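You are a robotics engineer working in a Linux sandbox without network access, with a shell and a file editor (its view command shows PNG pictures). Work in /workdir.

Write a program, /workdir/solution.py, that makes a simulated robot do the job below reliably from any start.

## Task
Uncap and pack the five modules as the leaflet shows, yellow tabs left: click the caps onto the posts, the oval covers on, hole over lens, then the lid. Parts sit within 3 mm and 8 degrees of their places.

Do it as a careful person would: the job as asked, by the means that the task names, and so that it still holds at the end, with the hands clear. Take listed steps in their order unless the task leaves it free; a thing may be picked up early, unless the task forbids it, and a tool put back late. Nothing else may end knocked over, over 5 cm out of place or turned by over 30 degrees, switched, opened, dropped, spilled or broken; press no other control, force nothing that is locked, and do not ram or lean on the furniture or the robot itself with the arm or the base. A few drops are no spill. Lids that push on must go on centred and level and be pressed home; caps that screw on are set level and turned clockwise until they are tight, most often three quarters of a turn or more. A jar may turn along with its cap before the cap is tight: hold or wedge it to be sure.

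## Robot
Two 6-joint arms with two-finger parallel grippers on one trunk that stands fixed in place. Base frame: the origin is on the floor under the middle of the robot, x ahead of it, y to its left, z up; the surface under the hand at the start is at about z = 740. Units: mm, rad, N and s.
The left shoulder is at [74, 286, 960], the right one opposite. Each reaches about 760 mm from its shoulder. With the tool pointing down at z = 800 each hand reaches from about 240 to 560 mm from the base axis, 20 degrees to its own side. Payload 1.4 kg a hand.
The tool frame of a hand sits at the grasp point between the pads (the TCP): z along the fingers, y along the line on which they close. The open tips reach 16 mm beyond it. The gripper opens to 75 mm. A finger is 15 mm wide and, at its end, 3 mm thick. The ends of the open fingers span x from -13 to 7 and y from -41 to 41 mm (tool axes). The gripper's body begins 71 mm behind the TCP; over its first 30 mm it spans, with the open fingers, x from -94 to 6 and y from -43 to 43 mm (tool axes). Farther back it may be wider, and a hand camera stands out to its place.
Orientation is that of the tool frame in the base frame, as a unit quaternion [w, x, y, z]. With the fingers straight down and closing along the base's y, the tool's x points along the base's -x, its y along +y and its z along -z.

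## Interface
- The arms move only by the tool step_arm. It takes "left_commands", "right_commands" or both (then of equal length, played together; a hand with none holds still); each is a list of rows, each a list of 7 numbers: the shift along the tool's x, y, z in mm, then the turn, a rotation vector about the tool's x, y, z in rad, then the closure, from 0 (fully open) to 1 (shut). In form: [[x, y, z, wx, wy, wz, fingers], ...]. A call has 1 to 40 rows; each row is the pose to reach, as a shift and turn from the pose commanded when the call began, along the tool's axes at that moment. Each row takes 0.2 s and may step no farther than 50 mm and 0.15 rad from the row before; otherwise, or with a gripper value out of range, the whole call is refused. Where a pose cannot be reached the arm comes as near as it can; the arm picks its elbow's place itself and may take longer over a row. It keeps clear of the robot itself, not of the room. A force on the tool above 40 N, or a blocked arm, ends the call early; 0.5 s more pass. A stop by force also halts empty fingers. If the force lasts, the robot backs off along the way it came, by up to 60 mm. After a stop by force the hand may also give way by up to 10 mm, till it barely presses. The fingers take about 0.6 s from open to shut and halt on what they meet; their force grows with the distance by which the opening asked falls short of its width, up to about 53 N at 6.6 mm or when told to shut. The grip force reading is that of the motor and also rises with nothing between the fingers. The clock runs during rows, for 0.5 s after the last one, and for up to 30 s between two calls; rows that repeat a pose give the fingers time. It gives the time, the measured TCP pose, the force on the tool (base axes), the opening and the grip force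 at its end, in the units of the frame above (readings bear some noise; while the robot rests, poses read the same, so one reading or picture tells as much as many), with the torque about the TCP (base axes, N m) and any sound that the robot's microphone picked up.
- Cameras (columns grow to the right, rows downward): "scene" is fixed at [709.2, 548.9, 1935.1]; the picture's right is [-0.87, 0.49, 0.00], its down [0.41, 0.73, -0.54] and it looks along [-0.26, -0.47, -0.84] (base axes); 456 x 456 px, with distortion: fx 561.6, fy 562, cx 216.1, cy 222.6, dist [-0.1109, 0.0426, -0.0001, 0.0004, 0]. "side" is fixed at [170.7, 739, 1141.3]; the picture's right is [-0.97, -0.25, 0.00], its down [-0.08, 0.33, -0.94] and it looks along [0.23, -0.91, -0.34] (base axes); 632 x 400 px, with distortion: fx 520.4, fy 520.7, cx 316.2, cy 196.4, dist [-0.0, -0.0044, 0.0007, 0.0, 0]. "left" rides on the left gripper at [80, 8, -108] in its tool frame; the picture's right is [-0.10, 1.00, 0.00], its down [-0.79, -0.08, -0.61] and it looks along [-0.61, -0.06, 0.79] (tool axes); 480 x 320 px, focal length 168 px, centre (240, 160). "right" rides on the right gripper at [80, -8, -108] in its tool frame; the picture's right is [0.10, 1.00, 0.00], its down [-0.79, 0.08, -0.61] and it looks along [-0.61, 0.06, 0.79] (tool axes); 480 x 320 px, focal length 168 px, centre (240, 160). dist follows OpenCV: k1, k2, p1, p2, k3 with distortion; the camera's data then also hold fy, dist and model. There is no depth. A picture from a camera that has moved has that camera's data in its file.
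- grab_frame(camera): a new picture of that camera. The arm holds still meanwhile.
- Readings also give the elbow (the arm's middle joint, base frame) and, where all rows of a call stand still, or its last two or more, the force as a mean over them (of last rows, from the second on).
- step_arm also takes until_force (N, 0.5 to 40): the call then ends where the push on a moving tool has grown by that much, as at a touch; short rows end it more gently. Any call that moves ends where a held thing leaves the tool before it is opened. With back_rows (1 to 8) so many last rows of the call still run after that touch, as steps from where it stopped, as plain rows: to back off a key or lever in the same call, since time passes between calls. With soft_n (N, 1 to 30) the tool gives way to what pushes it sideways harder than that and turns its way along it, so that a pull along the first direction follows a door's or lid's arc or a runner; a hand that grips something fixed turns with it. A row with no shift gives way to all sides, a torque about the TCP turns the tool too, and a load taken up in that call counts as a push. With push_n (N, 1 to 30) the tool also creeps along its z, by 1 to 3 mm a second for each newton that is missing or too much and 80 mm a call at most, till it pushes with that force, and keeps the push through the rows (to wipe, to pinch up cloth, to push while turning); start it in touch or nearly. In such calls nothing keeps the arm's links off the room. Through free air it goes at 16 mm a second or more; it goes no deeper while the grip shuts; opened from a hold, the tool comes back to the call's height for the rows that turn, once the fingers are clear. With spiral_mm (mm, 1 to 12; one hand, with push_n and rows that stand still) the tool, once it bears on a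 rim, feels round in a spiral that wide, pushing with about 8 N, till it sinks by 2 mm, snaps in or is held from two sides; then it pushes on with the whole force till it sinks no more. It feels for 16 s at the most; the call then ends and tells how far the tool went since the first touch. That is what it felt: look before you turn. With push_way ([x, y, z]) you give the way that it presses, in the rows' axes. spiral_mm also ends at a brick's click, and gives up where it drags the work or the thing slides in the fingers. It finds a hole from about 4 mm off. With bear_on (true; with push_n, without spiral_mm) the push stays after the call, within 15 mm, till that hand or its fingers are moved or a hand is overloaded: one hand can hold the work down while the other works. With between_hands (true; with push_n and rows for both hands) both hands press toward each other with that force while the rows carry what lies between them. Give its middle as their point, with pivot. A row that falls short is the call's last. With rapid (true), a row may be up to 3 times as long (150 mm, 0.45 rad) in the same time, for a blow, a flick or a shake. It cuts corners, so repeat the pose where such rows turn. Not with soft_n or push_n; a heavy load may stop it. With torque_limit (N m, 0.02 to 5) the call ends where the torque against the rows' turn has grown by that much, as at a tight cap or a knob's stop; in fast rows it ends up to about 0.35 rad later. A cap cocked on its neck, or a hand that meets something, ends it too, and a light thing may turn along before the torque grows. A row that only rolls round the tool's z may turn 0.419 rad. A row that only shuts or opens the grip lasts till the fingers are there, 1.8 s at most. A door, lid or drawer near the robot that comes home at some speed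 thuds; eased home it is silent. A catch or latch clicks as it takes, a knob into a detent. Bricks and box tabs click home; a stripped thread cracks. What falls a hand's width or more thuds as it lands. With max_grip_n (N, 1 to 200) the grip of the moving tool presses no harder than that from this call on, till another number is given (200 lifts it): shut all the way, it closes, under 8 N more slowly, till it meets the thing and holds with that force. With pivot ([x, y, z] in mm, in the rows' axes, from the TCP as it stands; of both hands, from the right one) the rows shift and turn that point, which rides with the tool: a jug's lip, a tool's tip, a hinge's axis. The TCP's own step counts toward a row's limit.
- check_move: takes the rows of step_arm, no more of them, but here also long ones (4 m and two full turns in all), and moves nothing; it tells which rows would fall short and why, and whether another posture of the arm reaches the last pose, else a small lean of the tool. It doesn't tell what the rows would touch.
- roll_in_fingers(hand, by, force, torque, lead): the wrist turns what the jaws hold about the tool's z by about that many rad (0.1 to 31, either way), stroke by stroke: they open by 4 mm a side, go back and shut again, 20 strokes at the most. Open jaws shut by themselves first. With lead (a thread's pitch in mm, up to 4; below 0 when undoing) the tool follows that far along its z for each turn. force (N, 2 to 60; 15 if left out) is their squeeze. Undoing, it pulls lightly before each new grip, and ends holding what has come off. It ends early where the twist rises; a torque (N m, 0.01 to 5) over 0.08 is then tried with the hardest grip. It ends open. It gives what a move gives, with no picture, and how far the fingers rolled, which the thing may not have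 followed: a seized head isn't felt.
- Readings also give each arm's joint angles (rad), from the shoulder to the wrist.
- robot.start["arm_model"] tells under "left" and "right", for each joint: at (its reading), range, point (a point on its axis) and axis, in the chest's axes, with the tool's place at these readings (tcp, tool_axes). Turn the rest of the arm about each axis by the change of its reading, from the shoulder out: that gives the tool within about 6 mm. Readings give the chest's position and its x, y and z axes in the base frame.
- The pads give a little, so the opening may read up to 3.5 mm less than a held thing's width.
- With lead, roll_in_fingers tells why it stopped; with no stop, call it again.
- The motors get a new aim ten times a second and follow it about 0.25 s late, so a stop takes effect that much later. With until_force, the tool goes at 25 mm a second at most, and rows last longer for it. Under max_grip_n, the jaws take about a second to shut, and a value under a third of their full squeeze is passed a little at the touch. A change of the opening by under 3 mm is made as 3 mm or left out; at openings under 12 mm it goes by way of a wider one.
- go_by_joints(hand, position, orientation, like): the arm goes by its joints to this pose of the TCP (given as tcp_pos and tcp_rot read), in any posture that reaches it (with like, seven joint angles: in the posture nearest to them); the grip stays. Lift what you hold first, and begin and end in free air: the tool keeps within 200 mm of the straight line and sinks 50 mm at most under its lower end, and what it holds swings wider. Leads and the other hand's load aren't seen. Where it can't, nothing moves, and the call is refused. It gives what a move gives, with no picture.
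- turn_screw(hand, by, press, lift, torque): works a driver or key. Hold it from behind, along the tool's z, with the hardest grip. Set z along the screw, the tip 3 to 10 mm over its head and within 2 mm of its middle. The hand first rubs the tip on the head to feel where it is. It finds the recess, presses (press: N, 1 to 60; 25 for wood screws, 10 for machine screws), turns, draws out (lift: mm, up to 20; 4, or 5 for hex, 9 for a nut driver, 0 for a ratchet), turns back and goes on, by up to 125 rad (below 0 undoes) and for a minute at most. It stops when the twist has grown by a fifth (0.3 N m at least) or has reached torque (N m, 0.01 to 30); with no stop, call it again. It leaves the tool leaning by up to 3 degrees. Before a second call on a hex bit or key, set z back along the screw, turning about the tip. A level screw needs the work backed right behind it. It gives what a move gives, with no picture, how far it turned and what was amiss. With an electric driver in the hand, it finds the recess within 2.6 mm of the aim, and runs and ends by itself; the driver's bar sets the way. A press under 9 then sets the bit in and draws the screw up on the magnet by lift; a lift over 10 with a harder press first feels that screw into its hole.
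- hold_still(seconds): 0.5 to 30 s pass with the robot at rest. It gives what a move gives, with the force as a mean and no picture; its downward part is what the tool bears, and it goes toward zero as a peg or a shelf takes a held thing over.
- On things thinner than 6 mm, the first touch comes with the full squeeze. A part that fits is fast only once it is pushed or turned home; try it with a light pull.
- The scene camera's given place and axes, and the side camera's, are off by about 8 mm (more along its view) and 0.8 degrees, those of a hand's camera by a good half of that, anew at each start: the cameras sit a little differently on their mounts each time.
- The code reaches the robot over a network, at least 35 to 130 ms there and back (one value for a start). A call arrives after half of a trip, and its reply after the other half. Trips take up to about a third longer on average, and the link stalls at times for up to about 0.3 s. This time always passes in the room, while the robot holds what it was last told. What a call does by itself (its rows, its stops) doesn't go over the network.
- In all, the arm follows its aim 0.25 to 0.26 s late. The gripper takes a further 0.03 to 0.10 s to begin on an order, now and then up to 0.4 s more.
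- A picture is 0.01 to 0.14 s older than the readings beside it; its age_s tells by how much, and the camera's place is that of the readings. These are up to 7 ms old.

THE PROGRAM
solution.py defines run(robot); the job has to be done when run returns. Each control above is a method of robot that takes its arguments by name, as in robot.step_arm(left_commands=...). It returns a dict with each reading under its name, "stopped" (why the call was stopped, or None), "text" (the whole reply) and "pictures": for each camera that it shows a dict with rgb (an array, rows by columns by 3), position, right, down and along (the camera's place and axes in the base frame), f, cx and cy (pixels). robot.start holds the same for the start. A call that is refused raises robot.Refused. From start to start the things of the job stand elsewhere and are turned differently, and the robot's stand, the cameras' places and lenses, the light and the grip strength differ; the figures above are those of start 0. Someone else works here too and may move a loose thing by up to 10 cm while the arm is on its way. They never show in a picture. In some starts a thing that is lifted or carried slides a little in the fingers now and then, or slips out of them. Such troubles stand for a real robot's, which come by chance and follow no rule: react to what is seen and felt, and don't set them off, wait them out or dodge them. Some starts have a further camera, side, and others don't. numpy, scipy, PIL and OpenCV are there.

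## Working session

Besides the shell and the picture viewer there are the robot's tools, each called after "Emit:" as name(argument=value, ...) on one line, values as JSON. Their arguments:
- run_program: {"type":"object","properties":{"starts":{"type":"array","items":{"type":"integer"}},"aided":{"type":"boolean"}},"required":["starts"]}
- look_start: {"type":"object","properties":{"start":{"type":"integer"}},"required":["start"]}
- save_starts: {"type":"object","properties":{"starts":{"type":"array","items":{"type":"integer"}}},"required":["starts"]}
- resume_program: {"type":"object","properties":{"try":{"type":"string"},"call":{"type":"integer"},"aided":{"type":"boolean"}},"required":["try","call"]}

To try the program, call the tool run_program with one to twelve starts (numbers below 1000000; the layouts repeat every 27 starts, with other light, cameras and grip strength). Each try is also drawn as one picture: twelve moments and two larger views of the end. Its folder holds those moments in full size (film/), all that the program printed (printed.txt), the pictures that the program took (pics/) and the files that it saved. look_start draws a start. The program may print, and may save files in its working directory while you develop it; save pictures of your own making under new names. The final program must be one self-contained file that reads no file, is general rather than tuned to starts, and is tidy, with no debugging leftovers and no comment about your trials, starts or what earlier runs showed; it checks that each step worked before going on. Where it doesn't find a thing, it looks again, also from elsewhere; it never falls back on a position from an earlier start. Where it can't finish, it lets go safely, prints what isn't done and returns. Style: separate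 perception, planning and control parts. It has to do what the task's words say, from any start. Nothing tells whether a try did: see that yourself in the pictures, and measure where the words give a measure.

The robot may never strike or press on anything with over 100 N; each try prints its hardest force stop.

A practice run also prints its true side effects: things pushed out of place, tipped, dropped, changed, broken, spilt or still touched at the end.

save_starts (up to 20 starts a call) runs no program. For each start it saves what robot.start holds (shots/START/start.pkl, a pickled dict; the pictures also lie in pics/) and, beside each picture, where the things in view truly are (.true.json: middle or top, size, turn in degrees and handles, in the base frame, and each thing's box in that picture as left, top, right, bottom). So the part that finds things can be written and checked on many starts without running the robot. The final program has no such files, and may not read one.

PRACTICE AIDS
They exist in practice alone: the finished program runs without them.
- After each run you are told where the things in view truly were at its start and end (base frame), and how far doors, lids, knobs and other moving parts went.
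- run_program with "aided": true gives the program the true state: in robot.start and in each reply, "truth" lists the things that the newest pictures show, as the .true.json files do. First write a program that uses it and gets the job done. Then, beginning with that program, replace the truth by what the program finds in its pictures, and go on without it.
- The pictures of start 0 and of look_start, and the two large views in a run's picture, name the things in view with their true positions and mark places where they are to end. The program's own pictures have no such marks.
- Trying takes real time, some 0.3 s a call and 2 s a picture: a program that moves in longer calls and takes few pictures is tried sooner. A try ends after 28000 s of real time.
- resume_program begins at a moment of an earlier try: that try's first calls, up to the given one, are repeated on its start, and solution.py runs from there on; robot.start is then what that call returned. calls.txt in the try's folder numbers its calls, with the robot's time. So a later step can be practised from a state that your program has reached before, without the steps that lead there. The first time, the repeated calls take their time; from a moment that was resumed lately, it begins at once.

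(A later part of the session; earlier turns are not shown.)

```bash
cd /workdir && cat src/f_arm.py
```

```text
# ======================================================================================
# Control: the arms, their calibration and their friction
# ======================================================================================

class Calibration:
    """A Kalman filter for the plate's pose and for what parts an arm's readings from the truth."""

    OFFSET, SAG, PLAY, FLANGE, DRIFT, BASE = (slice(6 * k, 6 * k + 6) for k in range(6))
    MEAN = 1e-3 * np.array([[0, 0, 0, 0, 0, 0], [0, 7, 3, 25, 45, 0], [3.2, 1.6, 0.4, 1.4, 1.7, 1.4],
                            [0, 0, 500, 0, -2, -1], [0, 0, 0, 0, 0, 0], [0, 0, 0, 0, -14, 0]]).ravel()
    SPREAD = 1e-3 * np.array([[12, 20, 20, 70, 60, 60], [0.1, 4, 3, 8, 14, 0.1], [0.6, 0.5, 0.3, 0.3, 0.4, 0.3],
                              [500, 400, 600, 3, 3, 3], [0.8, 0.8, 1.0, 1.7, 1.7, 1.2], [4e3, 4e3, 3e3, 2, 3, 0.1]]).ravel()
    OUTLIER = 14.0

    def __init__(self):
        self.start_over(np.eye(4))

    def part(self, side):
        first = 3 + len(self.MEAN) * (side == "right")
        return slice(first, first + len(self.MEAN))

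    def plate(self, state=None):
        state = self.state if state is None else state
        zero = np.zeros(state.shape[:-1])
        return pose(np.stack([state[..., 0], state[..., 1], zero + TABLE_Z], -1),
                    rotation(np.stack([zero, zero, state[..., 2]], -1)))

    def start_over(self, plate):
        self.state = np.r_[plate[:2, 3], yaw_of(plate), self.MEAN, self.MEAN]
        self.covariance = np.diag(np.r_[30, 30, 0.03, self.SPREAD, self.SPREAD] ** 2)

    def fix_plate(self):
        """Take the plate's pose as exact from now on."""
        self.covariance = self.covariance - self.covariance[:, :3] @ np.linalg.solve(self.covariance[:3, :3], self.covariance[:3])
        self.covariance[:3], self.covariance[:, :3] = 0.0, 0.0

    def forget_drift(self, side, keep):
        index = np.arange(len(self.state))[self.part(side)][self.DRIFT]
        self.state[index] *= keep
        self.covariance[index] *= keep
        self.covariance[:, index] *= keep
        self.covariance[index, index] += (1 - keep ** 2) * self.SPREAD[self.DRIFT] ** 2

    def update(self, predict, seen, information):
        """Take in a relative pose that was seen; predict gives that pose for an array of states."""
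        noise = np.linalg.inv(information + np.diag([1e-4] * 3 + [1.0] * 3))
        noise += np.diag([0.08, 0.08, 0.08, 4e-4, 4e-4, 4e-4]) ** 2
        steps = np.sqrt(np.abs(np.diag(self.covariance))) * 1e-2 + 1e-7
        state = self.state
        for _ in range(3):
            errors = pose_step(inverse(seen) @ predict(np.vstack([state, state + np.diag(steps)])))
            jacobian = ((errors[1:] - errors[0]) / steps[:, None]).T
            surprise = errors[0] + jacobian @ (self.state - state)
            doubt = np.linalg.inv(jacobian @ self.covariance @ jacobian.T + noise)
            gain = self.covariance @ jacobian.T @ doubt
            state = self.state - gain @ surprise
        distance = np.sqrt(surprise @ doubt @ surprise)
        if distance < self.OUTLIER:
            self.state = state
            self.covariance = self.covariance - gain @ jacobian @ self.covariance
            self.covariance = (self.covariance + self.covariance.T) / 2
        return distance


class Link:
    """The calls to the robot, with the newest readings."""

    def __init__(self, robot):
        self.robot, self.reading, self.arms = robot, robot.start, []
        self.clicks = 0     # how often something was heard to snap on, less how often to pop off

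    def call(self, name, **arguments):
        try:
            reply = getattr(self.robot, name)(**arguments)
        except self.robot.Refused as refusal:
            raise Trouble(f"the robot refused {name}: {refusal}") from None
        heard = str(reply.get("heard"))
        self.clicks += heard.count("snap") + heard.count("click") - heard.count("pop")
        if "left_tcp_pos" in reply:
            self.reading = reply
            for arm in self.arms:
                arm.read(reply)
        return reply

    def picture(self, camera):
        return self.call("grab_frame", camera=camera)["pictures"][camera]


class Arm:
    """One arm, moved by true poses of its tool: it makes up for friction, play and offsets."""

    OPEN = 75.0
    MIDDLE = np.array([0.0, 0.45, 1.6, 1.09, np.pi / 2, 0.0])
    STIFFNESS = np.array([80e3, 80e3, 80e3, 10e3, 10e3, 10e3])      # N mm per rad
    LAG = {1: np.array([8, 23, 14, 22, 17, 12]) * 1e-3, -1: np.array([7, 30, 18, 22, 17, 15]) * 1e-3}   # by sense of turning
    BLOCKED = 0.135                                                 # the lead at which the robot takes a joint to be blocked
    SCATTER = np.array([1.5, 2, 2, 5, 4, 4]) * 1e-3                 # by how much a joint misses its mark

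    def __init__(self, link, side, calibration):
        self.link, self.side, self.calibration = link, side, calibration
        self.chain = Chain(link.reading, side)
        self.q, self.slack = self.chain.home.copy(), np.zeros(6)
        self.lag = dict(self.LAG)
        self.closure, self.mount = 0.0, None
        self.load, self.load_pose = None, None
        self.read(link.reading)
        self.aim_q = self.q.copy()
        link.arms.append(self)

    # ---- where the arm is

    def read(self, reply):
        w, x, y, z = reply[self.side + "_tcp_rot"]
        self.read_pose = pose(reply[self.side + "_tcp_pos"], Rotation.from_quat([x, y, z, w]).as_matrix())
        q = np.array(reply[self.side + "_joint angles"])[Chain.JOINTS]
        tool, jacobian = self.chain.jacobian(q)
        shift = jacobian[:3]
        q = q + shift.T @ np.linalg.solve(shift @ shift.T + 4e4 * np.eye(3), self.read_pose[:3, 3] - tool[:3, 3])
        self.take_up_slack(q)
        self.width = reply[self.side + "_gripper_width"]
        self.force = np.array(reply[self.side + "_force"])

    def take_up_slack(self, q):
        play = np.maximum(self.parameters()[Calibration.PLAY], 2e-4)
        self.slack = np.clip(self.slack + (q - self.q) / play, -1, 1)
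        self.q = q

    def parameters(self, state=None):
        return (self.calibration.state if state is None else state)[..., self.calibration.part(self.side)]

    def burden(self, q):
        """The lever of the hand's weight about each joint, in units of 300 mm."""
        tool, points, axes = self.chain.frames(q)
        return -np.cross(axes, apply(tool, np.array([[-44.0, 0.0, -130.0]])) - points)[..., 2] / 300

    def joint_error(self, q, slack, parameters):
        return (parameters[..., Calibration.OFFSET] + parameters[..., Calibration.DRIFT]
                + parameters[..., Calibration.SAG] * self.burden(q) - parameters[..., Calibration.PLAY] * slack)

    def tool_at(self, q, slack, state=None):
        parameters = self.parameters(state)
        tool = self.chain.forward(q + self.joint_error(q, slack, parameters))
        return self.footing(parameters) @ tool @ step_pose(parameters[..., Calibration.FLANGE])

    def footing(self, parameters):
        """How the arm's foot has to stand, given that the TCP reads nearly true in the middle posture."""
        true = self.chain.forward(self.MIDDLE + self.joint_error(self.MIDDLE, 0.0, parameters))
        return pose(self.chain.forward(self.MIDDLE)[:3, 3]) @ step_pose(parameters[..., Calibration.BASE]) @ pose(-true[..., :3, 3])

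    @property
    def tool(self):
        return self.tool_at(self.q, self.slack)

    @property
    def from_below(self):
        return self.load is not None and self.load_pose[2, 2] > 0 and self.load.kind is MODULE

    def joints_for(self, goal):
        """The readings at which the tool truly is at the goal, without play, and the miss."""
        parameters = self.parameters()
        goal = inverse(self.footing(parameters)) @ goal @ inverse(step_pose(parameters[Calibration.FLANGE]))
        q, miss = self.chain.solve(goal)
        return q - self.joint_error(q, 0.0, parameters), miss

    def rough_joints(self, goals):
        parameters = self.parameters()
        q, short = self.chain.posture(inverse(self.footing(parameters)) @ goals)
        return q - parameters[Calibration.OFFSET], short

    def station(self, first_joint, radius, height):
        """A tool pose with the fingers down, straight ahead of the first joint at this angle."""
        bearing = -self.chain.mirror * first_joint
        return pose([*(self.chain.base[:2] + radius * np.array([np.cos(bearing), np.sin(bearing)])), height], tool_axes(bearing))

    def force_lead(self, force, point):
        """How far the joints' commands have to be ahead to push with this force at this point."""
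        tool, points, axes = self.chain.frames(self.q)
        return np.cross(axes, apply(tool @ inverse(self.tool), point) - points) @ force / self.STIFFNESS

    def hulls(self):
        """Convex bodies that hold the whole arm."""
        hand = gripper_hulls(self.width) + [box_corners((-90, -45, -215), (5, 45, -100)), box_corners((0, -22, -134), (104, 22, -102))]
        joints, cube = self.chain.frames(self.q)[1], box_corners((-45,) * 3, (45,) * 3)
        return [apply(self.tool, hull) for hull in hand] + [np.vstack([a + cube, b + cube]) for a, b in zip(joints[:4], joints[1:5])]

    def look(self):
        shot = Shot(self.link.picture(self.side), self.tool @ self.mount)
        return shot.masked([apply(self.tool, hull) for hull in gripper_hulls(self.width)])

    def learn_from_plate(self, shot, fit):
        def predict(states):
            return inverse(self.tool_at(self.q, self.slack, states) @ self.mount) @ self.calibration.plate(states)

        distance = self.calibration.update(predict, inverse(shot.camera) @ fit.pose, fit.information)
        shot.camera = self.tool @ self.mount
        return distance

    # ---- moving

    def rows(self, aims):
        steps = pose_step(inverse(self.chain.forward(self.aim_q)) @ self.chain.forward(aims))
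        return [[*map(float, step), float(self.closure)] for step in steps]

    def send(self, aims, **options):
        """Command these joint angles, a row each."""
        aims = np.clip(np.atleast_2d(aims), self.chain.low + 0.002, self.chain.high - 0.002)
        before = self.tool
        for first in range(0, len(aims), 16):
            part = aims[first:first + 16] if len(aims) - first > 22 else aims[first:]
            reply = self.link.call("step_arm", **{self.side + "_commands": self.rows(part)}, **options)
            self.aim_q = part[-1]
            if "out of reach" in reply["text"]:
                reply = {**reply, "stopped": reply["stopped"] or "out of reach"}
            for arm in self.link.arms if reply["stopped"] else ():
                arm.regain_command()
            if reply["stopped"] or len(part) != 16:
                break
        if np.abs(self.aim_q - self.q)[:3].max() > 0.11 and np.linalg.norm(self.force) < 9:     # the robot aims elsewhere
            self.regain_command()
        keep = np.exp(-np.linalg.norm((self.tool - before)[:3] @ [100, 0, 0, 1]) / 120)    # what was learnt of one spot fades
        self.calibration.forget_drift(self.side, keep)
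        self.lag = {sense: usual + keep * (self.lag[sense] - usual) for sense, usual in self.LAG.items()}
        return reply

    def regain_command(self):
        """After a stop it is unknown what either arm's joints are told: give them a whole pose, here or near by."""
        self.aim_q = self.q.copy()
        for shift in ([0, 0, 0], [10, 0, 10], [25, 0, 25], [50, 0, 50]):
            frame = shifted(self.chain.forward(self.q), shift)
            x, y, z, w = Rotation.from_matrix(frame[:3, :3]).as_quat()
            with contextlib.suppress(Trouble):
                self.link.call("go_by_joints", hand=self.side, position=frame[:3, 3].tolist(), orientation=[w, x, y, z])
                self.aim_q = self.chain.solve(frame)[0]
                break

    def friction(self, q):
        """Each joint's friction as a share of its usual one: that of the shoulder grows with its burden."""
        return np.where(np.arange(6) == 1, np.clip(0.12 + 0.77 * self.burden(q), 0.5, 1.4), 1.0)

    def lead(self, q, direction, ahead):
        """How far the command has to be ahead of each joint to move it, or may stay ahead without moving it."""
        forth, back = self.friction(q) * [self.lag[1], -self.lag[-1]]
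        return np.select([direction > 0, direction < 0], [forth, back], np.clip(ahead, 0.7 * back, 0.7 * forth))

    def follow(self, path, rest=2, **options):
        """Move through postures given without play, leading each joint by its friction."""
        play = self.parameters()[Calibration.PLAY]
        here, ahead, slack, aims = self.q - play * self.slack, self.aim_q - self.q, self.slack, []
        for q in path:
            moving = np.abs(q - here) > 0.0012
            direction = np.sign(q - here) * moving
            here, slack = np.where(moving, q, here), np.where(moving, direction, slack)
            ahead = self.lead(q, direction, ahead)
            aims.append(here + play * slack + ahead)
        reply = self.send(self.spaced(aims + aims[-1:] * rest), **options)
        self.slack = np.where(np.abs(path - path[-1]).max(0) > 0.02, slack, self.slack)
        return reply

    def spaced(self, aims):
        """The same way with rows added where a step would be too long."""
        result, last = [], self.aim_q
        for aim in aims:
            step = pose_step(inverse(self.chain.forward(last)) @ self.chain.forward(aim))
            count = int(max(np.linalg.norm(step[:3]) / 44, np.linalg.norm(step[3:]) / 0.135, np.abs(aim - last).max() / 0.135)) + 1
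            result += [last + (aim - last) * (k + 1) / count for k in range(count)]
            last = aim
        return np.array(result)

    def move(self, goal, speed=150.0, rest=2, **options):
        """Take the tool along a straight line, easing in at the end."""
        step = pose_step(inverse(self.tool) @ goal)
        seconds = max(np.linalg.norm(step[:3]) / speed, np.linalg.norm(step[3:]) / 0.5)
        count = int(np.ceil(1.3 * seconds / 0.2))
        share = 1 - (1 - np.arange(1, count + 1) / count) ** 1.4
        frames = between(self.tool, goal, share)
        return self.follow(self.joints_for(frames)[0], rest, **options)

    def settle(self, goal, tolerance=0.7, tries=8, weight=(1, 1, 0.7, 20, 20, 15)):
        """Nudge the joints until the tool is at the goal; true if it was there already."""
        subsets, weight = grid(*[[0, 1]] * 6), np.array(weight)
        for attempt in range(tries):
            tool = self.tool
            error = weight * np.r_[goal[:3, 3] - tool[:3, 3], rotation_vector(goal[:3, :3] @ tool[:3, :3].T)]
            if np.linalg.norm(error) < tolerance * (1.25 if attempt == 0 else 1):
                return attempt == 0
            columns = (weight[:, None] * self.chain.jacobian(self.q)[1]) * subsets[:, None, :]
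            rows = np.swapaxes(columns, 1, 2)
            changes = np.linalg.solve(rows @ columns + 25.0 * np.eye(6), (rows @ error)[..., None])
            left = ((columns @ changes)[..., 0] - error) ** 2
            jitter = (columns * self.SCATTER * 0.6) ** 2
            cost = left.sum(1) + jitter.sum((1, 2))
            change = changes[1 + cost[1:].argmin(), :, 0]
            self.nudge(change)
        return False

    def nudge(self, change, learn=True):
        direction = np.sign(change)
        play = self.parameters()[Calibration.PLAY]
        before, ahead = self.q, self.aim_q - self.q
        travel = change + play * (direction - self.slack) * (direction != 0)
        lead = self.lead(before, direction, ahead)
        lead = lead * np.where(direction != 0, np.clip(ahead / np.where(lead, lead, 1), 1, 1.4), 1)
        self.send(self.spaced([before + travel + lead] * 2))
        moved = learn & ((self.q - before) * direction > 0.001)
        for sense in (1, -1):
            felt = np.clip(sense * (self.aim_q - self.q) / self.friction(self.q), 0.5 * self.LAG[sense], 1.5 * self.LAG[sense])
            self.lag[sense] = self.lag[sense] + 0.3 * (moved & (direction == sense)) * (felt - self.lag[sense])

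    def sweep(self, point):
        """How a point that rides with the tool moves with each of the first three joints."""
        _, points, axes = self.chain.frames(self.q)
        return np.cross(axes, apply(self.chain.forward(self.q), point) - points)[:3].T

    def downward(self, point):
        """The way that this point of the tool goes for each millimetre that the second joint lowers it."""
        way = self.sweep(point)[:, 1]
        return way / -way[2]

    def aim_dip(self, point, mouth, gap, leeway, tries=6):
        """Nudge the arm until a dip takes this point of the tool through the mouth; true if it was so already."""
        for attempt in range(tries):
            sweep, down = self.sweep(point), self.downward(point)
            away = mouth[:3, 3] - apply(self.tool, point)
            miss = np.linalg.norm((away + away[2] * down) @ mouth[:3, :2] / leeway)
            if miss < (1.4 if attempt == 0 else 1) and abs(away[2] + gap) < 2.2:
                return attempt == 0
            change = np.linalg.solve(sweep, away - gap * down)
            worth = np.abs(change) * np.linalg.norm(sweep, axis=0) > [0.6 * min(leeway), 1.8, 0.6 * min(leeway)]
            self.nudge(np.r_[change * worth, 0, 0, 0])
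        return False

    def dip(self, point, height):
        """Lower a point of the tool to this height by the second joint alone: the others' friction cannot lead it astray."""
        self.nudge(np.eye(6)[1] * (height - apply(self.tool, point)[2]) / self.sweep(point)[2, 1], learn=False)

    def set_width(self, width, **options):
        self.closure = float(np.clip(1 - width / self.OPEN, 0, 1))
        return self.send([self.aim_q] * 2, **options)
```

```bash
cd /workdir && sed -n 1,330p src/g_skills.py
```

```text
# ======================================================================================
# Control: looking, taking, handing over and pressing home
# ======================================================================================

class Seating:
    """How a kind of thing goes into its seat."""

    def __init__(self, entry, inside, leeway, squareness, push):
        self.entry = entry                  # how far it goes in
        self.inside = inside                # how much of that it has to have gone before it may be pushed
        self.leeway = np.array(leeway)      # how well it has to be aimed, along its x and y
        self.squareness = squareness        # the weights of errors in tilt and in turn, in mm per rad
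        self.push = push                    # the force that takes it home


SEATINGS = {BLISTER: Seating(5.0, 1.6, (0.45, 0.45), (50, 110), 4.0), CAP: Seating(9.3, -2.0, (0.7, 0.7), (20, 0), 27.0),
            MODULE: Seating(11.0, 1.2, (0.7, 0.7), (25, 25), 4.0), COVER: Seating(8.2, 1.2, (0.3, 0.6), (35, 35), 27.0),
            LID: Seating(6.5, 1.6, (0.35, 0.35), (20, 160), 19.0)}
FEELING = 1.6 * np.array([(0, 0), (0, 0), (1, -1), (-1, -1), (0, 1), (1, 1), (-1, 1), (0, -2), (2, 0), (-2, 0)])


class Hands:
    """What the two arms can do with the things of the scene."""

    CALIBRATION_VIEWS = [(0, 15, 290, 18), (35, 25, 240, 15), (-35, 25, 240, 15), (0, 35, 210, 12), (0, 5, 230, 30),
                         (50, 5, 220, 22), (-50, 10, 220, 22), (0, 20, 200, 16)]    # turn, lean, distance, off centre

    def __init__(self, robot):
        self.link, self.calibration = Link(robot), Calibration()
        self.left, self.right = self.arms = [Arm(self.link, side, self.calibration) for side in ("left", "right")]
        self.scene = Scene()
        self.planner = Planner(self.scene, self.arms)
        self.met = {}       # the postures in which the hands last met

    # ---- getting about

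    def travel(self, arm, goal, rest=3):
        reply = arm.follow(self.planner.route(arm, goal), rest)
        self.carry_along()
        if reply["stopped"] or np.linalg.norm((arm.tool - goal)[:3, 3]) > 15:
            raise Trouble(f"the {arm.side} hand did not get through: {reply['stopped']}")

    def move(self, arm, goal, speed=60.0, rest=3):
        reply = arm.move(goal, speed, rest)
        self.carry_along()
        if reply["stopped"]:
            raise Trouble(f"the {arm.side} hand was stopped: {reply['stopped']}")
        return reply

    def view(self, arm, target, distance, turn=0.0, lean=0.0, off=16 * DEG, tried=()):
        """Take the hand to where its camera sees the target; false if that cannot be done."""
        tool = self.planner.view(arm, target, distance, turn, lean, off, tried)
        with contextlib.suppress(Trouble):
            if tool is not None:
                self.travel(arm, tool)
                return True
        return False

    def stand_by(self, arm):
        station = arm.station(-0.5, 300, 900)
        if np.linalg.norm((arm.tool - station)[:3, 3]) > 30:
            self.travel(arm, station, 0)

    def rise(self, arm):
        """Draw a hand that is down among the things slowly up, so that it drags none of them along."""
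        depth = SAFE_Z - 10 - self.planner.lowest(arm, arm.tool)
        if depth > 3:
            self.move(arm, raised(arm.tool, min(depth, 20)), 20, 0)

    def carry_along(self):
        for arm in self.arms:
            if arm.load:
                arm.load.pose = arm.tool @ arm.load_pose

    # ---- looking

    def look(self, arm, at_other=False):
        """A shot from the hand's camera; the plate, if it is in view, corrects the arm's pose."""
        self.carry_along()
        shot, other = arm.look(), self.planner.other(arm).hulls()
        shape, hulls = self.scene.landmark()
        clear = shot.masked(hulls + other)
        if np.linalg.norm(shot.eye - apply(self.scene.plate, [-40, 0, 0])) < 300 and clear.share_seen(shape, self.scene.plate) > 0.4:
            fit = fit_shape(clear, shape, self.scene.plate, [4, 4, 4, 0.02, 0.02, 0.02], reaches=(6, 4, 2.5, 1.5))
            before = arm.tool  # DEV
            if fit.share > 0.6 and fit.matched > 50:
                arm.learn_from_plate(shot, fit)
                self.carry_along()
            dbg('    plate', fit.matched, '%.2f' % fit.share, (arm.tool - before)[:3, 3])  # DEV
        return shot if at_other else shot.masked(other)

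    def calibrate(self, arm):
        """Learn the arm's errors from views of the plate; gives the shots that showed it."""
        shots = []
        for turn, lean, distance, off in self.CALIBRATION_VIEWS:
            if self.view(arm, apply(self.scene.plate, [-35, 0, 8]), distance, turn * DEG, lean * DEG, off * DEG):
                shot = arm.look().masked(self.planner.other(arm).hulls())
                fit = search_plate(shot, BARE_PLATE, self.scene.plate)
                if fit.share > 0.6 and arm.learn_from_plate(shot, fit) < Calibration.OUTLIER:
                    self.scene.plate = self.calibration.plate()
                    shots.append(shot)
                dbg('  cal', arm.side, fit.matched, '%.2f' % fit.share, len(shots))  # DEV
        return shots

    def sight(self, arm, thing, reach):
        """Look at a loose thing and bring its pose up to date; false if it does not show."""
        shot = self.look(arm).masked(self.scene.clutter(thing), 1)
        if not thing.refine(shot, reach):
            return False
        thing.find_front(shot)
        show(self, 'sight', thing)  # DEV
        return True

    def recognise(self, arm, thing):
        """The same for a first close look: the thing may lie otherwise, or be something else, than it seemed."""
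        shot = self.look(arm).masked(self.scene.clutter(thing), 1)
        thing.doubt()
        if len(thing.kinds) > 1 or thing.kind.upright is COVER:
            found = self.scene.identify([shot], thing.pose, thing.kinds, 12)
            if found is None:
                return False
            agree = np.sign(found.pose[:3, 0] @ thing.pose[:3, 0])
            front = found.front + agree * thing.front * (found.kind is thing.kind)
            thing.kind, thing.kinds, thing.pose, thing.front = found.kind, (found.kind,), found.pose, front
        if not thing.refine(shot, 12, span(24 * DEG, 8 * DEG) if thing.kind.period else [0]):
            return False
        thing.find_front(shot)
        show(self, 'recognise', thing)  # DEV
        return True

    def look_over(self, arm, thing, grip):
        """Recognise the thing from beside its grasp; from other sides too, since a glare may hide its outline."""
        for tool in self.planner.side_views(arm, thing.level @ grip):
            self.travel(arm, tool)
            if self.recognise(arm, thing):
                return
        raise Lost(thing, "is not where it was")

    def inspect(self, arm, thing):
        """Look at a thing in its seat from aslant, if need be with the other hand too; true if it shows as it should."""
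        target, expected, other, eyes = thing.place + 10 * UP, thing.pose, self.planner.other(arm), []
        for looker, turn, lean in ((arm, 0, 28), (arm, 25, 18), (other, 0, 28), (arm, -25, 18)):
            self.stand_by(self.planner.other(looker))
            turn = self.planner.square_on(looker, target) + turn * DEG
            if self.view(looker, target, 230 if thing.kind.long else 150, turn, lean * DEG, tried=eyes):
                thing.pose, shot = expected, self.look(looker)
                eyes.append(shot.eye)
                seen = thing.shows_seated(shot.masked(self.scene.clutter(thing), 0) if thing.kind is BLISTER else shot)
                show(self, 'inspect %s %.1f' % (seen, thing.footing), thing)  # DEV
                if seen:
                    self.stand_by(other)
                    return True
        return False

    def check_seat(self, arm, thing):
        if self.inspect(arm, thing):
            return
        if thing.kind is BLISTER:
            thing.seat, thing.propped = None, True
            raise Trouble("the blister does not lie flat in its nest")
        raise Lost(thing, "is not in its seat")

    def feel_load(self, arm):
        thing = arm.load
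        if thing and arm.width < thing.kind.thinnest - 5:
            arm.load = None
            raise Lost(thing, "slipped out of the fingers")

    def check_load(self, arm, fresh=False):
        """See that the load is still in the fingers, and how it sits there; gives the shot."""
        self.feel_load(arm)
        thing, kind, turns, shot = arm.load, arm.load.kind, [0.0], self.look(arm)
        if kind is MODULE and not fresh:    # its outline is lost in the shade of a pocket
            return shot
        if fresh and kind.oval and DEG < abs(kind.askew(inverse(arm.load_pose))) < 60 * DEG:
            turns = np.linspace(0, kind.askew(inverse(arm.load_pose)), 9)
        spread = [0.8, 0.2, 0.8, 0.01, 0.03, 0.03] if fresh else [0.15, 0.15, 0.15, 0.005, 0.02, 0.015]
        spin, sinking = np.kron(np.eye(2), arm.load_pose[:3, :3]), np.r_[thing.pose[2, :3], 0, 0, 0]
        before = thing.pose  # DEV
        for reach, wider, enough in ((float(len(turns) > 1), 1, 0.4 if kind is COVER and not fresh else 0.6), (7.0, 4, 0.6)):
            thing.doubt((spin.T @ np.diag(np.square(spread)) @ spin + 0.7 * np.outer(sinking, sinking)) * wider ** 2)
            if thing.refine(shot, reach, turns, enough=0.5 if kind is LID else enough):
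                if kind is MODULE:
                    thing.find_front(shot, 7 * DEG)
                arm.load_pose = inverse(arm.tool) @ thing.pose
                dbg('    in hand', wider, inverse(arm.tool)[:3, :3] @ (thing.pose - before)[:3, 3], pose_step(inverse(before) @ thing.pose)[3:] / DEG, 'askew %.1f' % (kind.askew(inverse(arm.load_pose)) / DEG))  # DEV
                show(self, 'held', thing)  # DEV
                return shot
        raise Trouble(f"the {kind.name} has shifted in the fingers")

    # ---- taking and letting go

    def close_on(self, arm, thing, squeeze):
        width, opening = thing.kind.width(inverse(thing.pose) @ arm.tool), arm.width
        arm.set_width(0, max_grip_n=squeeze)
        dbg('    closed', arm.width, 'expected %.1f' % width)  # DEV
        if not thing.kind.thinnest - 5 < arm.width < width + 3:
            arm.set_width(opening)
            raise Trouble(f"the fingers did not close on the {thing.kind.name}")
        arm.load, arm.load_pose = thing, inverse(arm.tool) @ thing.pose
        if thing.kind.long or thing.kind is MODULE and arm.width < MODULE.thinnest + 1:
            arm.load_pose = inverse(thing.kind.squared(inverse(arm.load_pose)))
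        arm.load_pose[1, 3] = 0.0

    def let_go(self, arm, gap=4.0):
        self.carry_along()
        arm.set_width(arm.width + 1 + 2 * gap)
        arm.load = None

    def approach(self, thing, plan_for):
        """Bring a hand close over the thing, as the plan has it, which is made anew if the thing lies otherwise."""
        for attempt in range(4):
            plan, kind, before = plan_for(thing), thing.kind, thing.pose
            if plan.arm is None:
                raise Lost(thing, "seems to be out of reach")
            arm, grip = plan.arm, plan.grasp.grips
            dbg('  plan', kind.name, arm.side, 'cost %.1f' % plan.cost, 'final', plan.final, 'lean %.0f' % (180 - tilt_of(grip) / DEG), 'askew %.0f' % (kind.askew(grip) / DEG), 'open %.1f' % plan.grasp.openings, None if plan.goal is None else plan.goal[:3, 3])  # DEV
            self.stand_by(self.planner.other(arm))
            arm.closure = 1 - plan.grasp.openings / Arm.OPEN
            self.look_over(arm, thing, grip)
            if thing.kind.name != kind.name:
                raise Trouble(f"what seemed a {kind.name} is a {thing.kind.name}")
            if self.unmoved(thing, before):
                clear, seen = max(kind.height - apply(grip, TIP_CORNER)[2], 0), False
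                for height in (clear + 18, clear + 5):
                    self.move(arm, raised(thing.level @ grip, height))
                    seen |= self.sight(arm, thing, 3)
                if (seen or attempt > 0) and self.unmoved(thing, before, 1.6):
                    return plan
        raise Trouble(f"the {thing.kind.name} does not show clearly")

    @staticmethod
    def unmoved(thing, before, leeway=1.0):
        """Whether a plan for the thing's former pose still holds. The ends of the clear lid show only roughly."""
        change = pose_step(inverse(before) @ thing.pose)
        return np.linalg.norm(change[:2] / [4 if thing.kind is LID else 1, 1]) < 5 * leeway and abs(change[5]) < 10 * DEG * leeway

    def feel_top(self, arm, thing, goal):
        """Touch the thing's top with shut fingers; puts its height right, and gives the change."""
        opening, top = Arm.OPEN * (1 - arm.closure), thing.place[2] + thing.kind.height
        touching = raised(goal, top - apply(goal, TIP_CORNER)[2])
        self.move(arm, raised(touching, 8), 40)
        arm.settle(raised(touching, 8), 1.5, 3, (1, 1, 0.2, 10, 10, 10))
        arm.set_width(5)
        self.move(arm, raised(touching, -7), 20)
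        change = float(np.clip(hand_points(arm.tool, arm.width)[:, 2].min() - top, -4, 4))
        dbg('    top %.1f' % (hand_points(arm.tool, arm.width)[:, 2].min() - top), (arm.tool - touching)[:3, 3], arm.force)  # DEV
        self.move(arm, raised(touching, change + 6), 40, 0)
        arm.set_width(opening)
        thing.pose = raised(thing.pose, change)
        return change

    def grip(self, thing, plan_for):
        """Shut a hand on a thing where it lies; gives that arm."""
        plan = self.approach(thing, plan_for)
        arm, goal, gap = plan.arm, thing.level @ plan.grasp.grips, plan.grasp.gaps
        if thing.kind is CAPPED:    # the fingers must take the cap alone, or their squeeze may pop it off
            goal = raised(goal, self.feel_top(arm, thing, goal))
        arm.settle(raised(goal, (arm.tool - goal)[2, 3]), 0.3 * gap + 0.6, 4, (1, 1, 0.2, 10, 10, 10))
        dbg('    hovering', (arm.tool - goal)[:3, 3])  # DEV
        self.move(arm, goal, 30)
        dbg('    arrived', (arm.tool - goal)[:3, 3])  # DEV
        arm.settle(goal, 2.0 if thing.kind is LID else min(0.3 * gap + 0.2, 1.0))
        dbg('    settled', (arm.tool - goal)[:3, 3])  # DEV
        self.close_on(arm, thing, thing.kind.squeeze)
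        return arm

    def lift(self, arm):
        self.move(arm, raised(arm.tool, 22), 50)
        self.check_load(arm, fresh=True)
        overhang = ROBOT_FRONT + 15 - arm.load.hull[:, 0].min()
        if overhang > 0:
            self.move(arm, shifted(arm.tool, [overhang, 0, 0]), 40, 0)
        return arm

    def take(self, thing, plan_for):
        """Pick a thing up; gives the arm that has it."""
        return self.lift(self.grip(thing, plan_for))

    # ---- setting down

    def push(self, arm, force, point, shares=(0.3, 0.55, 0.8, 1.0)):
        """Push harder and harder; true if something snapped on or popped off."""
        base, lead, last, clicks = arm.aim_q, arm.force_lead(force, point), 0.0, self.link.clicks
        for share in shares:
            aims = base + np.outer([(last + share) / 2, share, share, share], lead)
            reply = arm.send(arm.spaced(np.clip(aims, arm.q - arm.BLOCKED, arm.q + arm.BLOCKED)))
            last = share
            dbg('    push %.0f' % (share * np.linalg.norm(force)), arm.force, arm.tool[:3, 3], arm.width)  # DEV
            if self.link.clicks != clicks or reply["stopped"]:
                break
        return self.link.clicks != clicks

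    def relax(self, arm):
        """Ease off a push, slowly at the end: an arm that springs back would pull at its load."""
        arm.send(arm.spaced(arm.q + np.outer(np.linspace(0.9, 0, 9) ** 2, arm.aim_q - arm.q)))
        self.carry_along()

    def holding(self, arm, goal, height=0.0):
        """The tool's pose with the load this high over its goal."""
        return raised(goal @ inverse(arm.load_pose), height)

    def lower_onto(self, arm, goal):
        """Stand the load on a spot; false if something turns out to lie there."""
        thing = arm.load
        if not thing.kind.long:
            self.travel(arm, self.planner.side_views(arm, self.holding(arm, goal), behind=True)[0])
            if self.scene.note_strangers(self.look(arm).masked([thing.hull], 4), goal[:3, 3]):
                return False
        self.travel(arm, self.holding(arm, goal, 28))
        self.feel_load(arm)
        self.look(arm)
        self.move(arm, self.holding(arm, goal, -3), 25)
        self.relax(arm)
        dbg('    stands', (thing.pose - goal)[:3, 3])  # DEV
        if thing.place[2] < goal[2, 3] + 7:
            return True
        self.scene.strangers.append(Block(goal, thing.kind.size[0] + 12, thing.kind.size[1] + 12, 20))
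        self.move(arm, raised(arm.tool, 20), 30, 0)
        return False

    def set_down(self, arm, goal):
        """Leave the load on this spot, or on another if that is taken."""
        thing = arm.load
        self.stand_by(self.planner.other(arm))
        goals = (self.planner.parking(arm) if attempt else goal for attempt in range(4))
        goal = next((goal for goal in goals if self.lower_onto(arm, goal)), None)
        if goal is None:
```

```bash
cd /workdir && sed -n 331,600p src/g_skills.py
```

```text
            raise Trouble(f"there is no free spot for the {thing.kind.name}")
        self.let_go(arm)
        thing.pose, thing.propped = flat_pose(*thing.place[:2], goal[2, 3], yaw_of(thing.pose)), False
        self.move(arm, raised(arm.tool, 40))
        self.recognise(arm, thing)

    def lay_down(self, arm):
        """Get rid of the load, whichever way up it is held, close over a free spot."""
        self.stand_by(self.planner.other(arm))
        tool, spots = arm.station(0.0, 330, 900), self.planner.free_spots(arm.load)[0][:, :3, 3]
        spot = spots[np.linalg.norm(spots - tool[:3, 3], axis=1).argmin()]
        tool = pose(spot, tool[:3, :3])
        tool = raised(tool, spot[2] - self.planner.lowest(arm, tool) - 6)
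        self.travel(arm, tool)
        self.let_go(arm)
        self.move(arm, raised(arm.tool, 40))

    def find_foot(self, arm, spot):
        """Stand the load on a known floor for a moment: one camera cannot tell how deep in the fingers it sits."""
        thing = arm.load
        self.travel(arm, self.holding(arm, spot, 12))
        self.check_load(arm)
        self.move(arm, self.holding(arm, spot, -6), 15)
        ray = thing.place - self.look(arm).eye
        error = ray * (spot[2, 3] - thing.place[2]) / ray[2]
        dbg('    foot', error, 'tips %.1f' % (hand_points(arm.tool, arm.width)[:, 2].min() - spot[2, 3]), arm.force)  # DEV
        if np.linalg.norm(error) < 6:
            arm.load_pose = inverse(arm.tool) @ shifted(thing.pose, error)
        self.move(arm, raised(arm.tool, 26), 40, 0)

    def take_aim(self, arm, goal, aside, below):
        """Hold the load square, where a dip will take it into the mouth of its seat; gives that mouth.

        A module below it is loose in its pocket, so its place is taken from every new picture.
        """
        kind, seating, mouth = arm.load.kind, SEATINGS[arm.load.kind], goal
        tilt, gap = hook(kind, inverse(arm.load_pose)), 6.0 if kind is COVER else 4.5
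        for attempt in range(7):
            shot = self.check_load(arm)
            if below:
                tracked = track_tab(shot, below.pose)
                below.pose = below.pose if tracked is None else tracked
                goal = raised(below.pose, COVER_ON_MODULE)
            mouth, point = raised(goal, seating.entry) @ pose([*(aside * seating.leeway), 0]), arm.load_pose[:3, 3]
            start = self.holding(arm, shifted(mouth, -gap * arm.downward(point)) @ tilt)
            if np.linalg.norm((start - arm.tool)[:3, 3]) > 4.5:
                self.move(arm, raised(start, 1), 30)
                continue
            square = arm.settle(start, 1.0, 4, (0.12, 0.12, 0.12, *np.repeat(seating.squareness, (2, 1))))
            if arm.aim_dip(point, mouth, gap, seating.leeway) and (square or attempt > 3):
                break
        return mouth

    def work_in(self, arm, goal, below=None):
        """Dip the load gently into its seat, or a little beside that if it does not go in, and push it down."""
        thing, seating, clicks = arm.load, SEATINGS[arm.load.kind], self.link.clicks
        for attempt, aside in enumerate(FEELING):
            if attempt == 0 or below and attempt % 3 == 0:
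                if below:
                    self.check_seat(arm, below)
                over = raised(below.pose, COVER_ON_MODULE) if below else goal
                self.travel(arm, self.holding(arm, over @ hook(thing.kind, inverse(arm.load_pose)), seating.entry + 18))
            n = _logged.n  # DEV
            mouth = self.take_aim(arm, goal, aside, below)
            checkpoint(self, arm=arm.side, goal=goal) if not aside.any() else 0  # DEV
            arm.dip(arm.load_pose[:3, 3], mouth[2, 3] - (5.5 if thing.kind is COVER else 4.0))
            if self.link.clicks > clicks:
                return
            self.check_load(arm)
            dbg('    DIP', thing.kind.name, aside, 'calls', _logged.n - n, (pose_step(inverse(mouth) @ thing.pose) / [1, 1, 1, DEG, DEG, DEG]).round(1), '%.1f' % (thing.footing - mouth[2, 3]), pair(thing.place) if below else '')  # DEV
            if thing.footing < mouth[2, 3] - seating.inside and self.push_in(arm, goal):
                return
            self.move(arm, raised(arm.tool, max(mouth[2, 3] - thing.place[2], 0) + 6), 20)
        raise Trouble(f"the {thing.kind.name} finds no way into its seat")

    def push_in(self, arm, goal):
        """Take the load the rest of the way; true if it clicks or is seen to be down."""
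        thing, force, clicks = arm.load, SEATINGS[arm.load.kind].push, self.link.clicks
        self.move(arm, self.holding(arm, goal, -1), 12)
        if self.link.clicks == clicks:
            self.push(arm, -force * UP, thing.place, (0.3, 0.5, 0.7, 0.85, 1.0) if force > 5 else (1.0,))
        self.relax(arm)
        try:
            self.check_load(arm)
        except Trouble:
            if self.link.clicks == clicks:
                raise
        dbg('    DOWN', thing.kind.name, (pose_step(inverse(goal) @ thing.pose) / [1, 1, 1, DEG, DEG, DEG]).round(1), '%.1f' % (thing.footing - goal[2, 3]), self.link.clicks - clicks)  # DEV
        return self.link.clicks > clicks or thing.footing < goal[2, 3] + 0.55 * SEATINGS[thing.kind].entry

    def centre(self, arm, goal):
        """Slide a covered module to the middle of its pocket."""
        with contextlib.suppress(Trouble):
            for _ in range(3):
                if np.linalg.norm((arm.load.place - goal[:3, 3])[:2]) < 1.3 and abs(yaw_of(inverse(goal) @ arm.load.pose)) < 3 * DEG:
                    return
                arm.settle(self.holding(arm, goal, 1.0), 0.9, 5)
                self.check_load(arm)
                dbg('    centred', (pose_step(inverse(goal) @ arm.load.pose) / [1, 1, 1, DEG, DEG, DEG]).round(1))  # DEV

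    def measure_lid(self, arm):
        """See exactly how the clear lid sits in the fingers: it shows best before a red tray."""
        for tool in self.planner.over_tray(arm):
            self.travel(arm, tool)
            self.feel_load(arm)
            frame = gauge_lid(self.look(arm), arm.load.pose)
            if frame is not None:
                dbg('    gauged', pose_step(inverse(arm.load.pose) @ frame) / [1, 1, 1, DEG, DEG, DEG])  # DEV
                arm.load_pose = inverse(arm.tool) @ frame
                return

    def hover(self, arm, goal, height):
        """Hold the lid exactly over its seat, where there is but a millimetre of play."""
        self.travel(arm, self.holding(arm, goal, height + 32))
        self.look(arm)
        self.move(arm, self.holding(arm, goal, height + 1), 20)
        for _ in range(5):
            self.look(arm)
            if arm.settle(self.holding(arm, goal, height), 0.45, 8, (1, 1, 0.3, 20, 20, 70)):
                break
        self.feel_load(arm)
        self.carry_along()
        dbg('    hovers', pose_step(inverse(goal) @ arm.load.pose) / [1, 1, 1, DEG, DEG, DEG])  # DEV
        checkpoint(self, arm=arm.side, goal=goal)  # DEV

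    def press_home(self, thing, wipe=0):
        """Press on the top of a thing with the shut finger tips; true if it clicked.

        With wipe (1 or -1) the tips first draw it lightly to and fro along its length, for it to drop into place.
        """
        plan, top = self.planner.press(thing), thing.level
        if plan.arm is None:
            raise Trouble(f"no hand can press the {thing.kind.name} home")
        arm, clicks, point = plan.arm, self.link.clicks, apply(top, thing.kind.height * UP)
        self.stand_by(self.planner.other(arm))
        arm.closure = 1.0
        self.travel(arm, raised(top @ plan.grasp.grips, 14))
        self.look(arm)
        self.move(arm, top @ plan.grasp.grips, 20)
        light = 6.0 * abs(wipe)
        for change in [-light * UP] + [wipe * sideways * top[:3, 0] for sideways in (6.0, -14.0, 8.0)] if wipe else ():
            self.push(arm, change, point, (0.5, 1.0))
        if self.link.clicks == clicks:
            self.push(arm, (light - SEATINGS[thing.kind].push) * UP, point)
        self.relax(arm)
        self.move(arm, raised(arm.tool, 25), 60, 0)
        return self.link.clicks > clicks

    # ---- from hand to hand

    def join(self, holder, kind, shape, squeeze):
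        """Let the other hand take hold of the holder's load from the far side, where it shows this shape."""
        thing, taker = holder.load, self.planner.other(holder)
        place, grasp = self.planner.meeting(holder, Grasps.facing(kind, inverse(holder.load_pose)))
        side = -np.sign(grasp.grips[2, 2])
        dbg('  meeting', place[:3, 3], place[:3, 2])  # DEV
        self.travel(holder, place @ inverse(holder.load_pose))
        self.check_load(holder)
        seen = Thing(kind, thing.pose)
        seen.doubt([4, 4, 3, 0.01, 0.01, 0.2])

        def waiting(behind):
            return seen.pose @ pose(behind * side * UP) @ grasp.grips

        def see(reach, turns=(0.0,)):
            before = seen.pose
            if not seen.refine(self.look(taker, True), reach, turns, shape):
                raise Trouble(f"the {taker.side} hand does not see the {thing.kind.name} in the other")
            grasp.grips = flat_pose(0, 0, 0, -yaw_of(inverse(before) @ seen.pose)) @ grasp.grips
            dbg('    taker sees', pose_step(inverse(thing.pose) @ seen.pose) / [1, 1, 1, DEG, DEG, DEG], np.sqrt(np.diag(seen.covariance))[:3])  # DEV

        taker.closure = 1 - grasp.openings / Arm.OPEN
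        self.travel(taker, waiting(45))
        with self.backing_off(taker):
            see(12, np.arange(0, np.pi, 10 * DEG) if shape is CONTACTS else [0.0])
            face = 0.0 if side < 0 else kind.height
            overlap = (side * (face - apply(grasp.grips, [TIP_CORNER, TIP_CORNER * [-1, 1, 1]])[:, 2])).max()
            self.move(taker, waiting(overlap + 10))
            see(3)

            in_holder = inverse(holder.tool) @ seen.pose
            taker.set_width(12)
            self.move(taker, waiting(overlap - 7), 20)
            gap = side * (inverse(holder.tool @ in_holder) @ taker.tool - grasp.grips)[2, 3] - overlap
            dbg('    touch: gap %.1f' % gap, 'holder moved', (holder.tool @ in_holder - seen.pose)[:3, 3], taker.force, holder.force)  # DEV
            in_holder = in_holder @ pose(side * gap * UP)
            seen.pose = holder.tool @ in_holder
            self.move(taker, waiting(overlap + 8), 40, 0)
            taker.set_width(grasp.openings)

            seen.pose = holder.tool @ in_holder
            seen.doubt([2, 2, 0.3, 0.005, 0.005, 0.03])
            see(3)
            self.move(taker, waiting(0), 25)
            taker.settle(waiting(0), 1.0)
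            self.feel_load(holder)
            self.close_on(taker, seen, squeeze)
        return seen

    @contextlib.contextmanager
    def backing_off(self, arm):
        """If anything goes wrong near the other hand, this one draws back the way it came."""
        try:
            yield
        except Trouble:
            self.draw_back(arm, -arm.tool[:3, 2])
            raise

    def draw_back(self, arm, way, distance=45.0):
        self.move(arm, shifted(arm.tool, distance * way), 50, 0)

    def pull_apart(self, holder, taker):
        """Draw the holder's part off the taker's, along the axis of the latter."""
        axis, before = taker.load.pose[:3, 2], holder.tool - taker.tool
        popped = self.push(holder, 50 * axis, holder.load.place, (0.11, 0.22, 0.33, 0.45, 0.6, 0.8, 1.0))
        if not popped and ((holder.tool - taker.tool - before)[:3, 3] @ axis < 12 or taker.width < 18):
            self.relax(holder)
            self.let_go(taker, 8)
            self.draw_back(taker, -axis)
            raise Trouble("the cap does not come off")
        self.draw_back(holder, axis)

    def hand_back(self, giver):
        """Pass a module that is held from below to the other hand, in the postures in which they met."""
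        module, taker = giver.load, self.planner.other(giver)
        give, take = (arm.tool_at(*self.met[arm.side]) for arm in (giver, taker))
        place = give @ giver.load_pose
        axis = place[:3, 2]
        take = place @ self.planner.square_grip(taker, MODULE, place, inverse(place) @ take)
        taker.closure = 1 - 48 / Arm.OPEN
        self.stand_by(taker)
        self.travel(giver, shifted(give, -20 * axis), 0)
        self.move(giver, give)
        giver.settle(give)
        self.feel_load(giver)
        self.travel(taker, shifted(take, 60 * axis))
        with self.backing_off(taker):
            self.move(taker, shifted(take, 20 * axis), 50)
            taker.settle(shifted(take, 20 * axis), 1.5, 4)
            before = module.pose
            module.find_front(self.look(taker, True))
            giver.load_pose = giver.load_pose @ inverse(before) @ module.pose
            self.close_on_head(taker, module, take, axis)
        self.let_go(giver, 8)
        self.draw_back(giver, -axis)
        self.stand_by(giver)
        return taker

    def close_on_head(self, arm, module, grip, axis):
        """Take a module by its head; where the fingers meet its wider base, they try again farther out."""
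        for out in (1.0, 3.0, 5.0, 7.0, -2.0):
            self.move(arm, shifted(grip, out * axis), 25)
            arm.settle(shifted(grip, out * axis), 1.0, 5)
            self.carry_along()
            module.pose = shifted(module.pose, (out - 1) * axis)
            with contextlib.suppress(Trouble):
                return self.close_on(arm, module, MODULE.squeeze)
        raise Trouble("the fingers do not close on the module's head")
```

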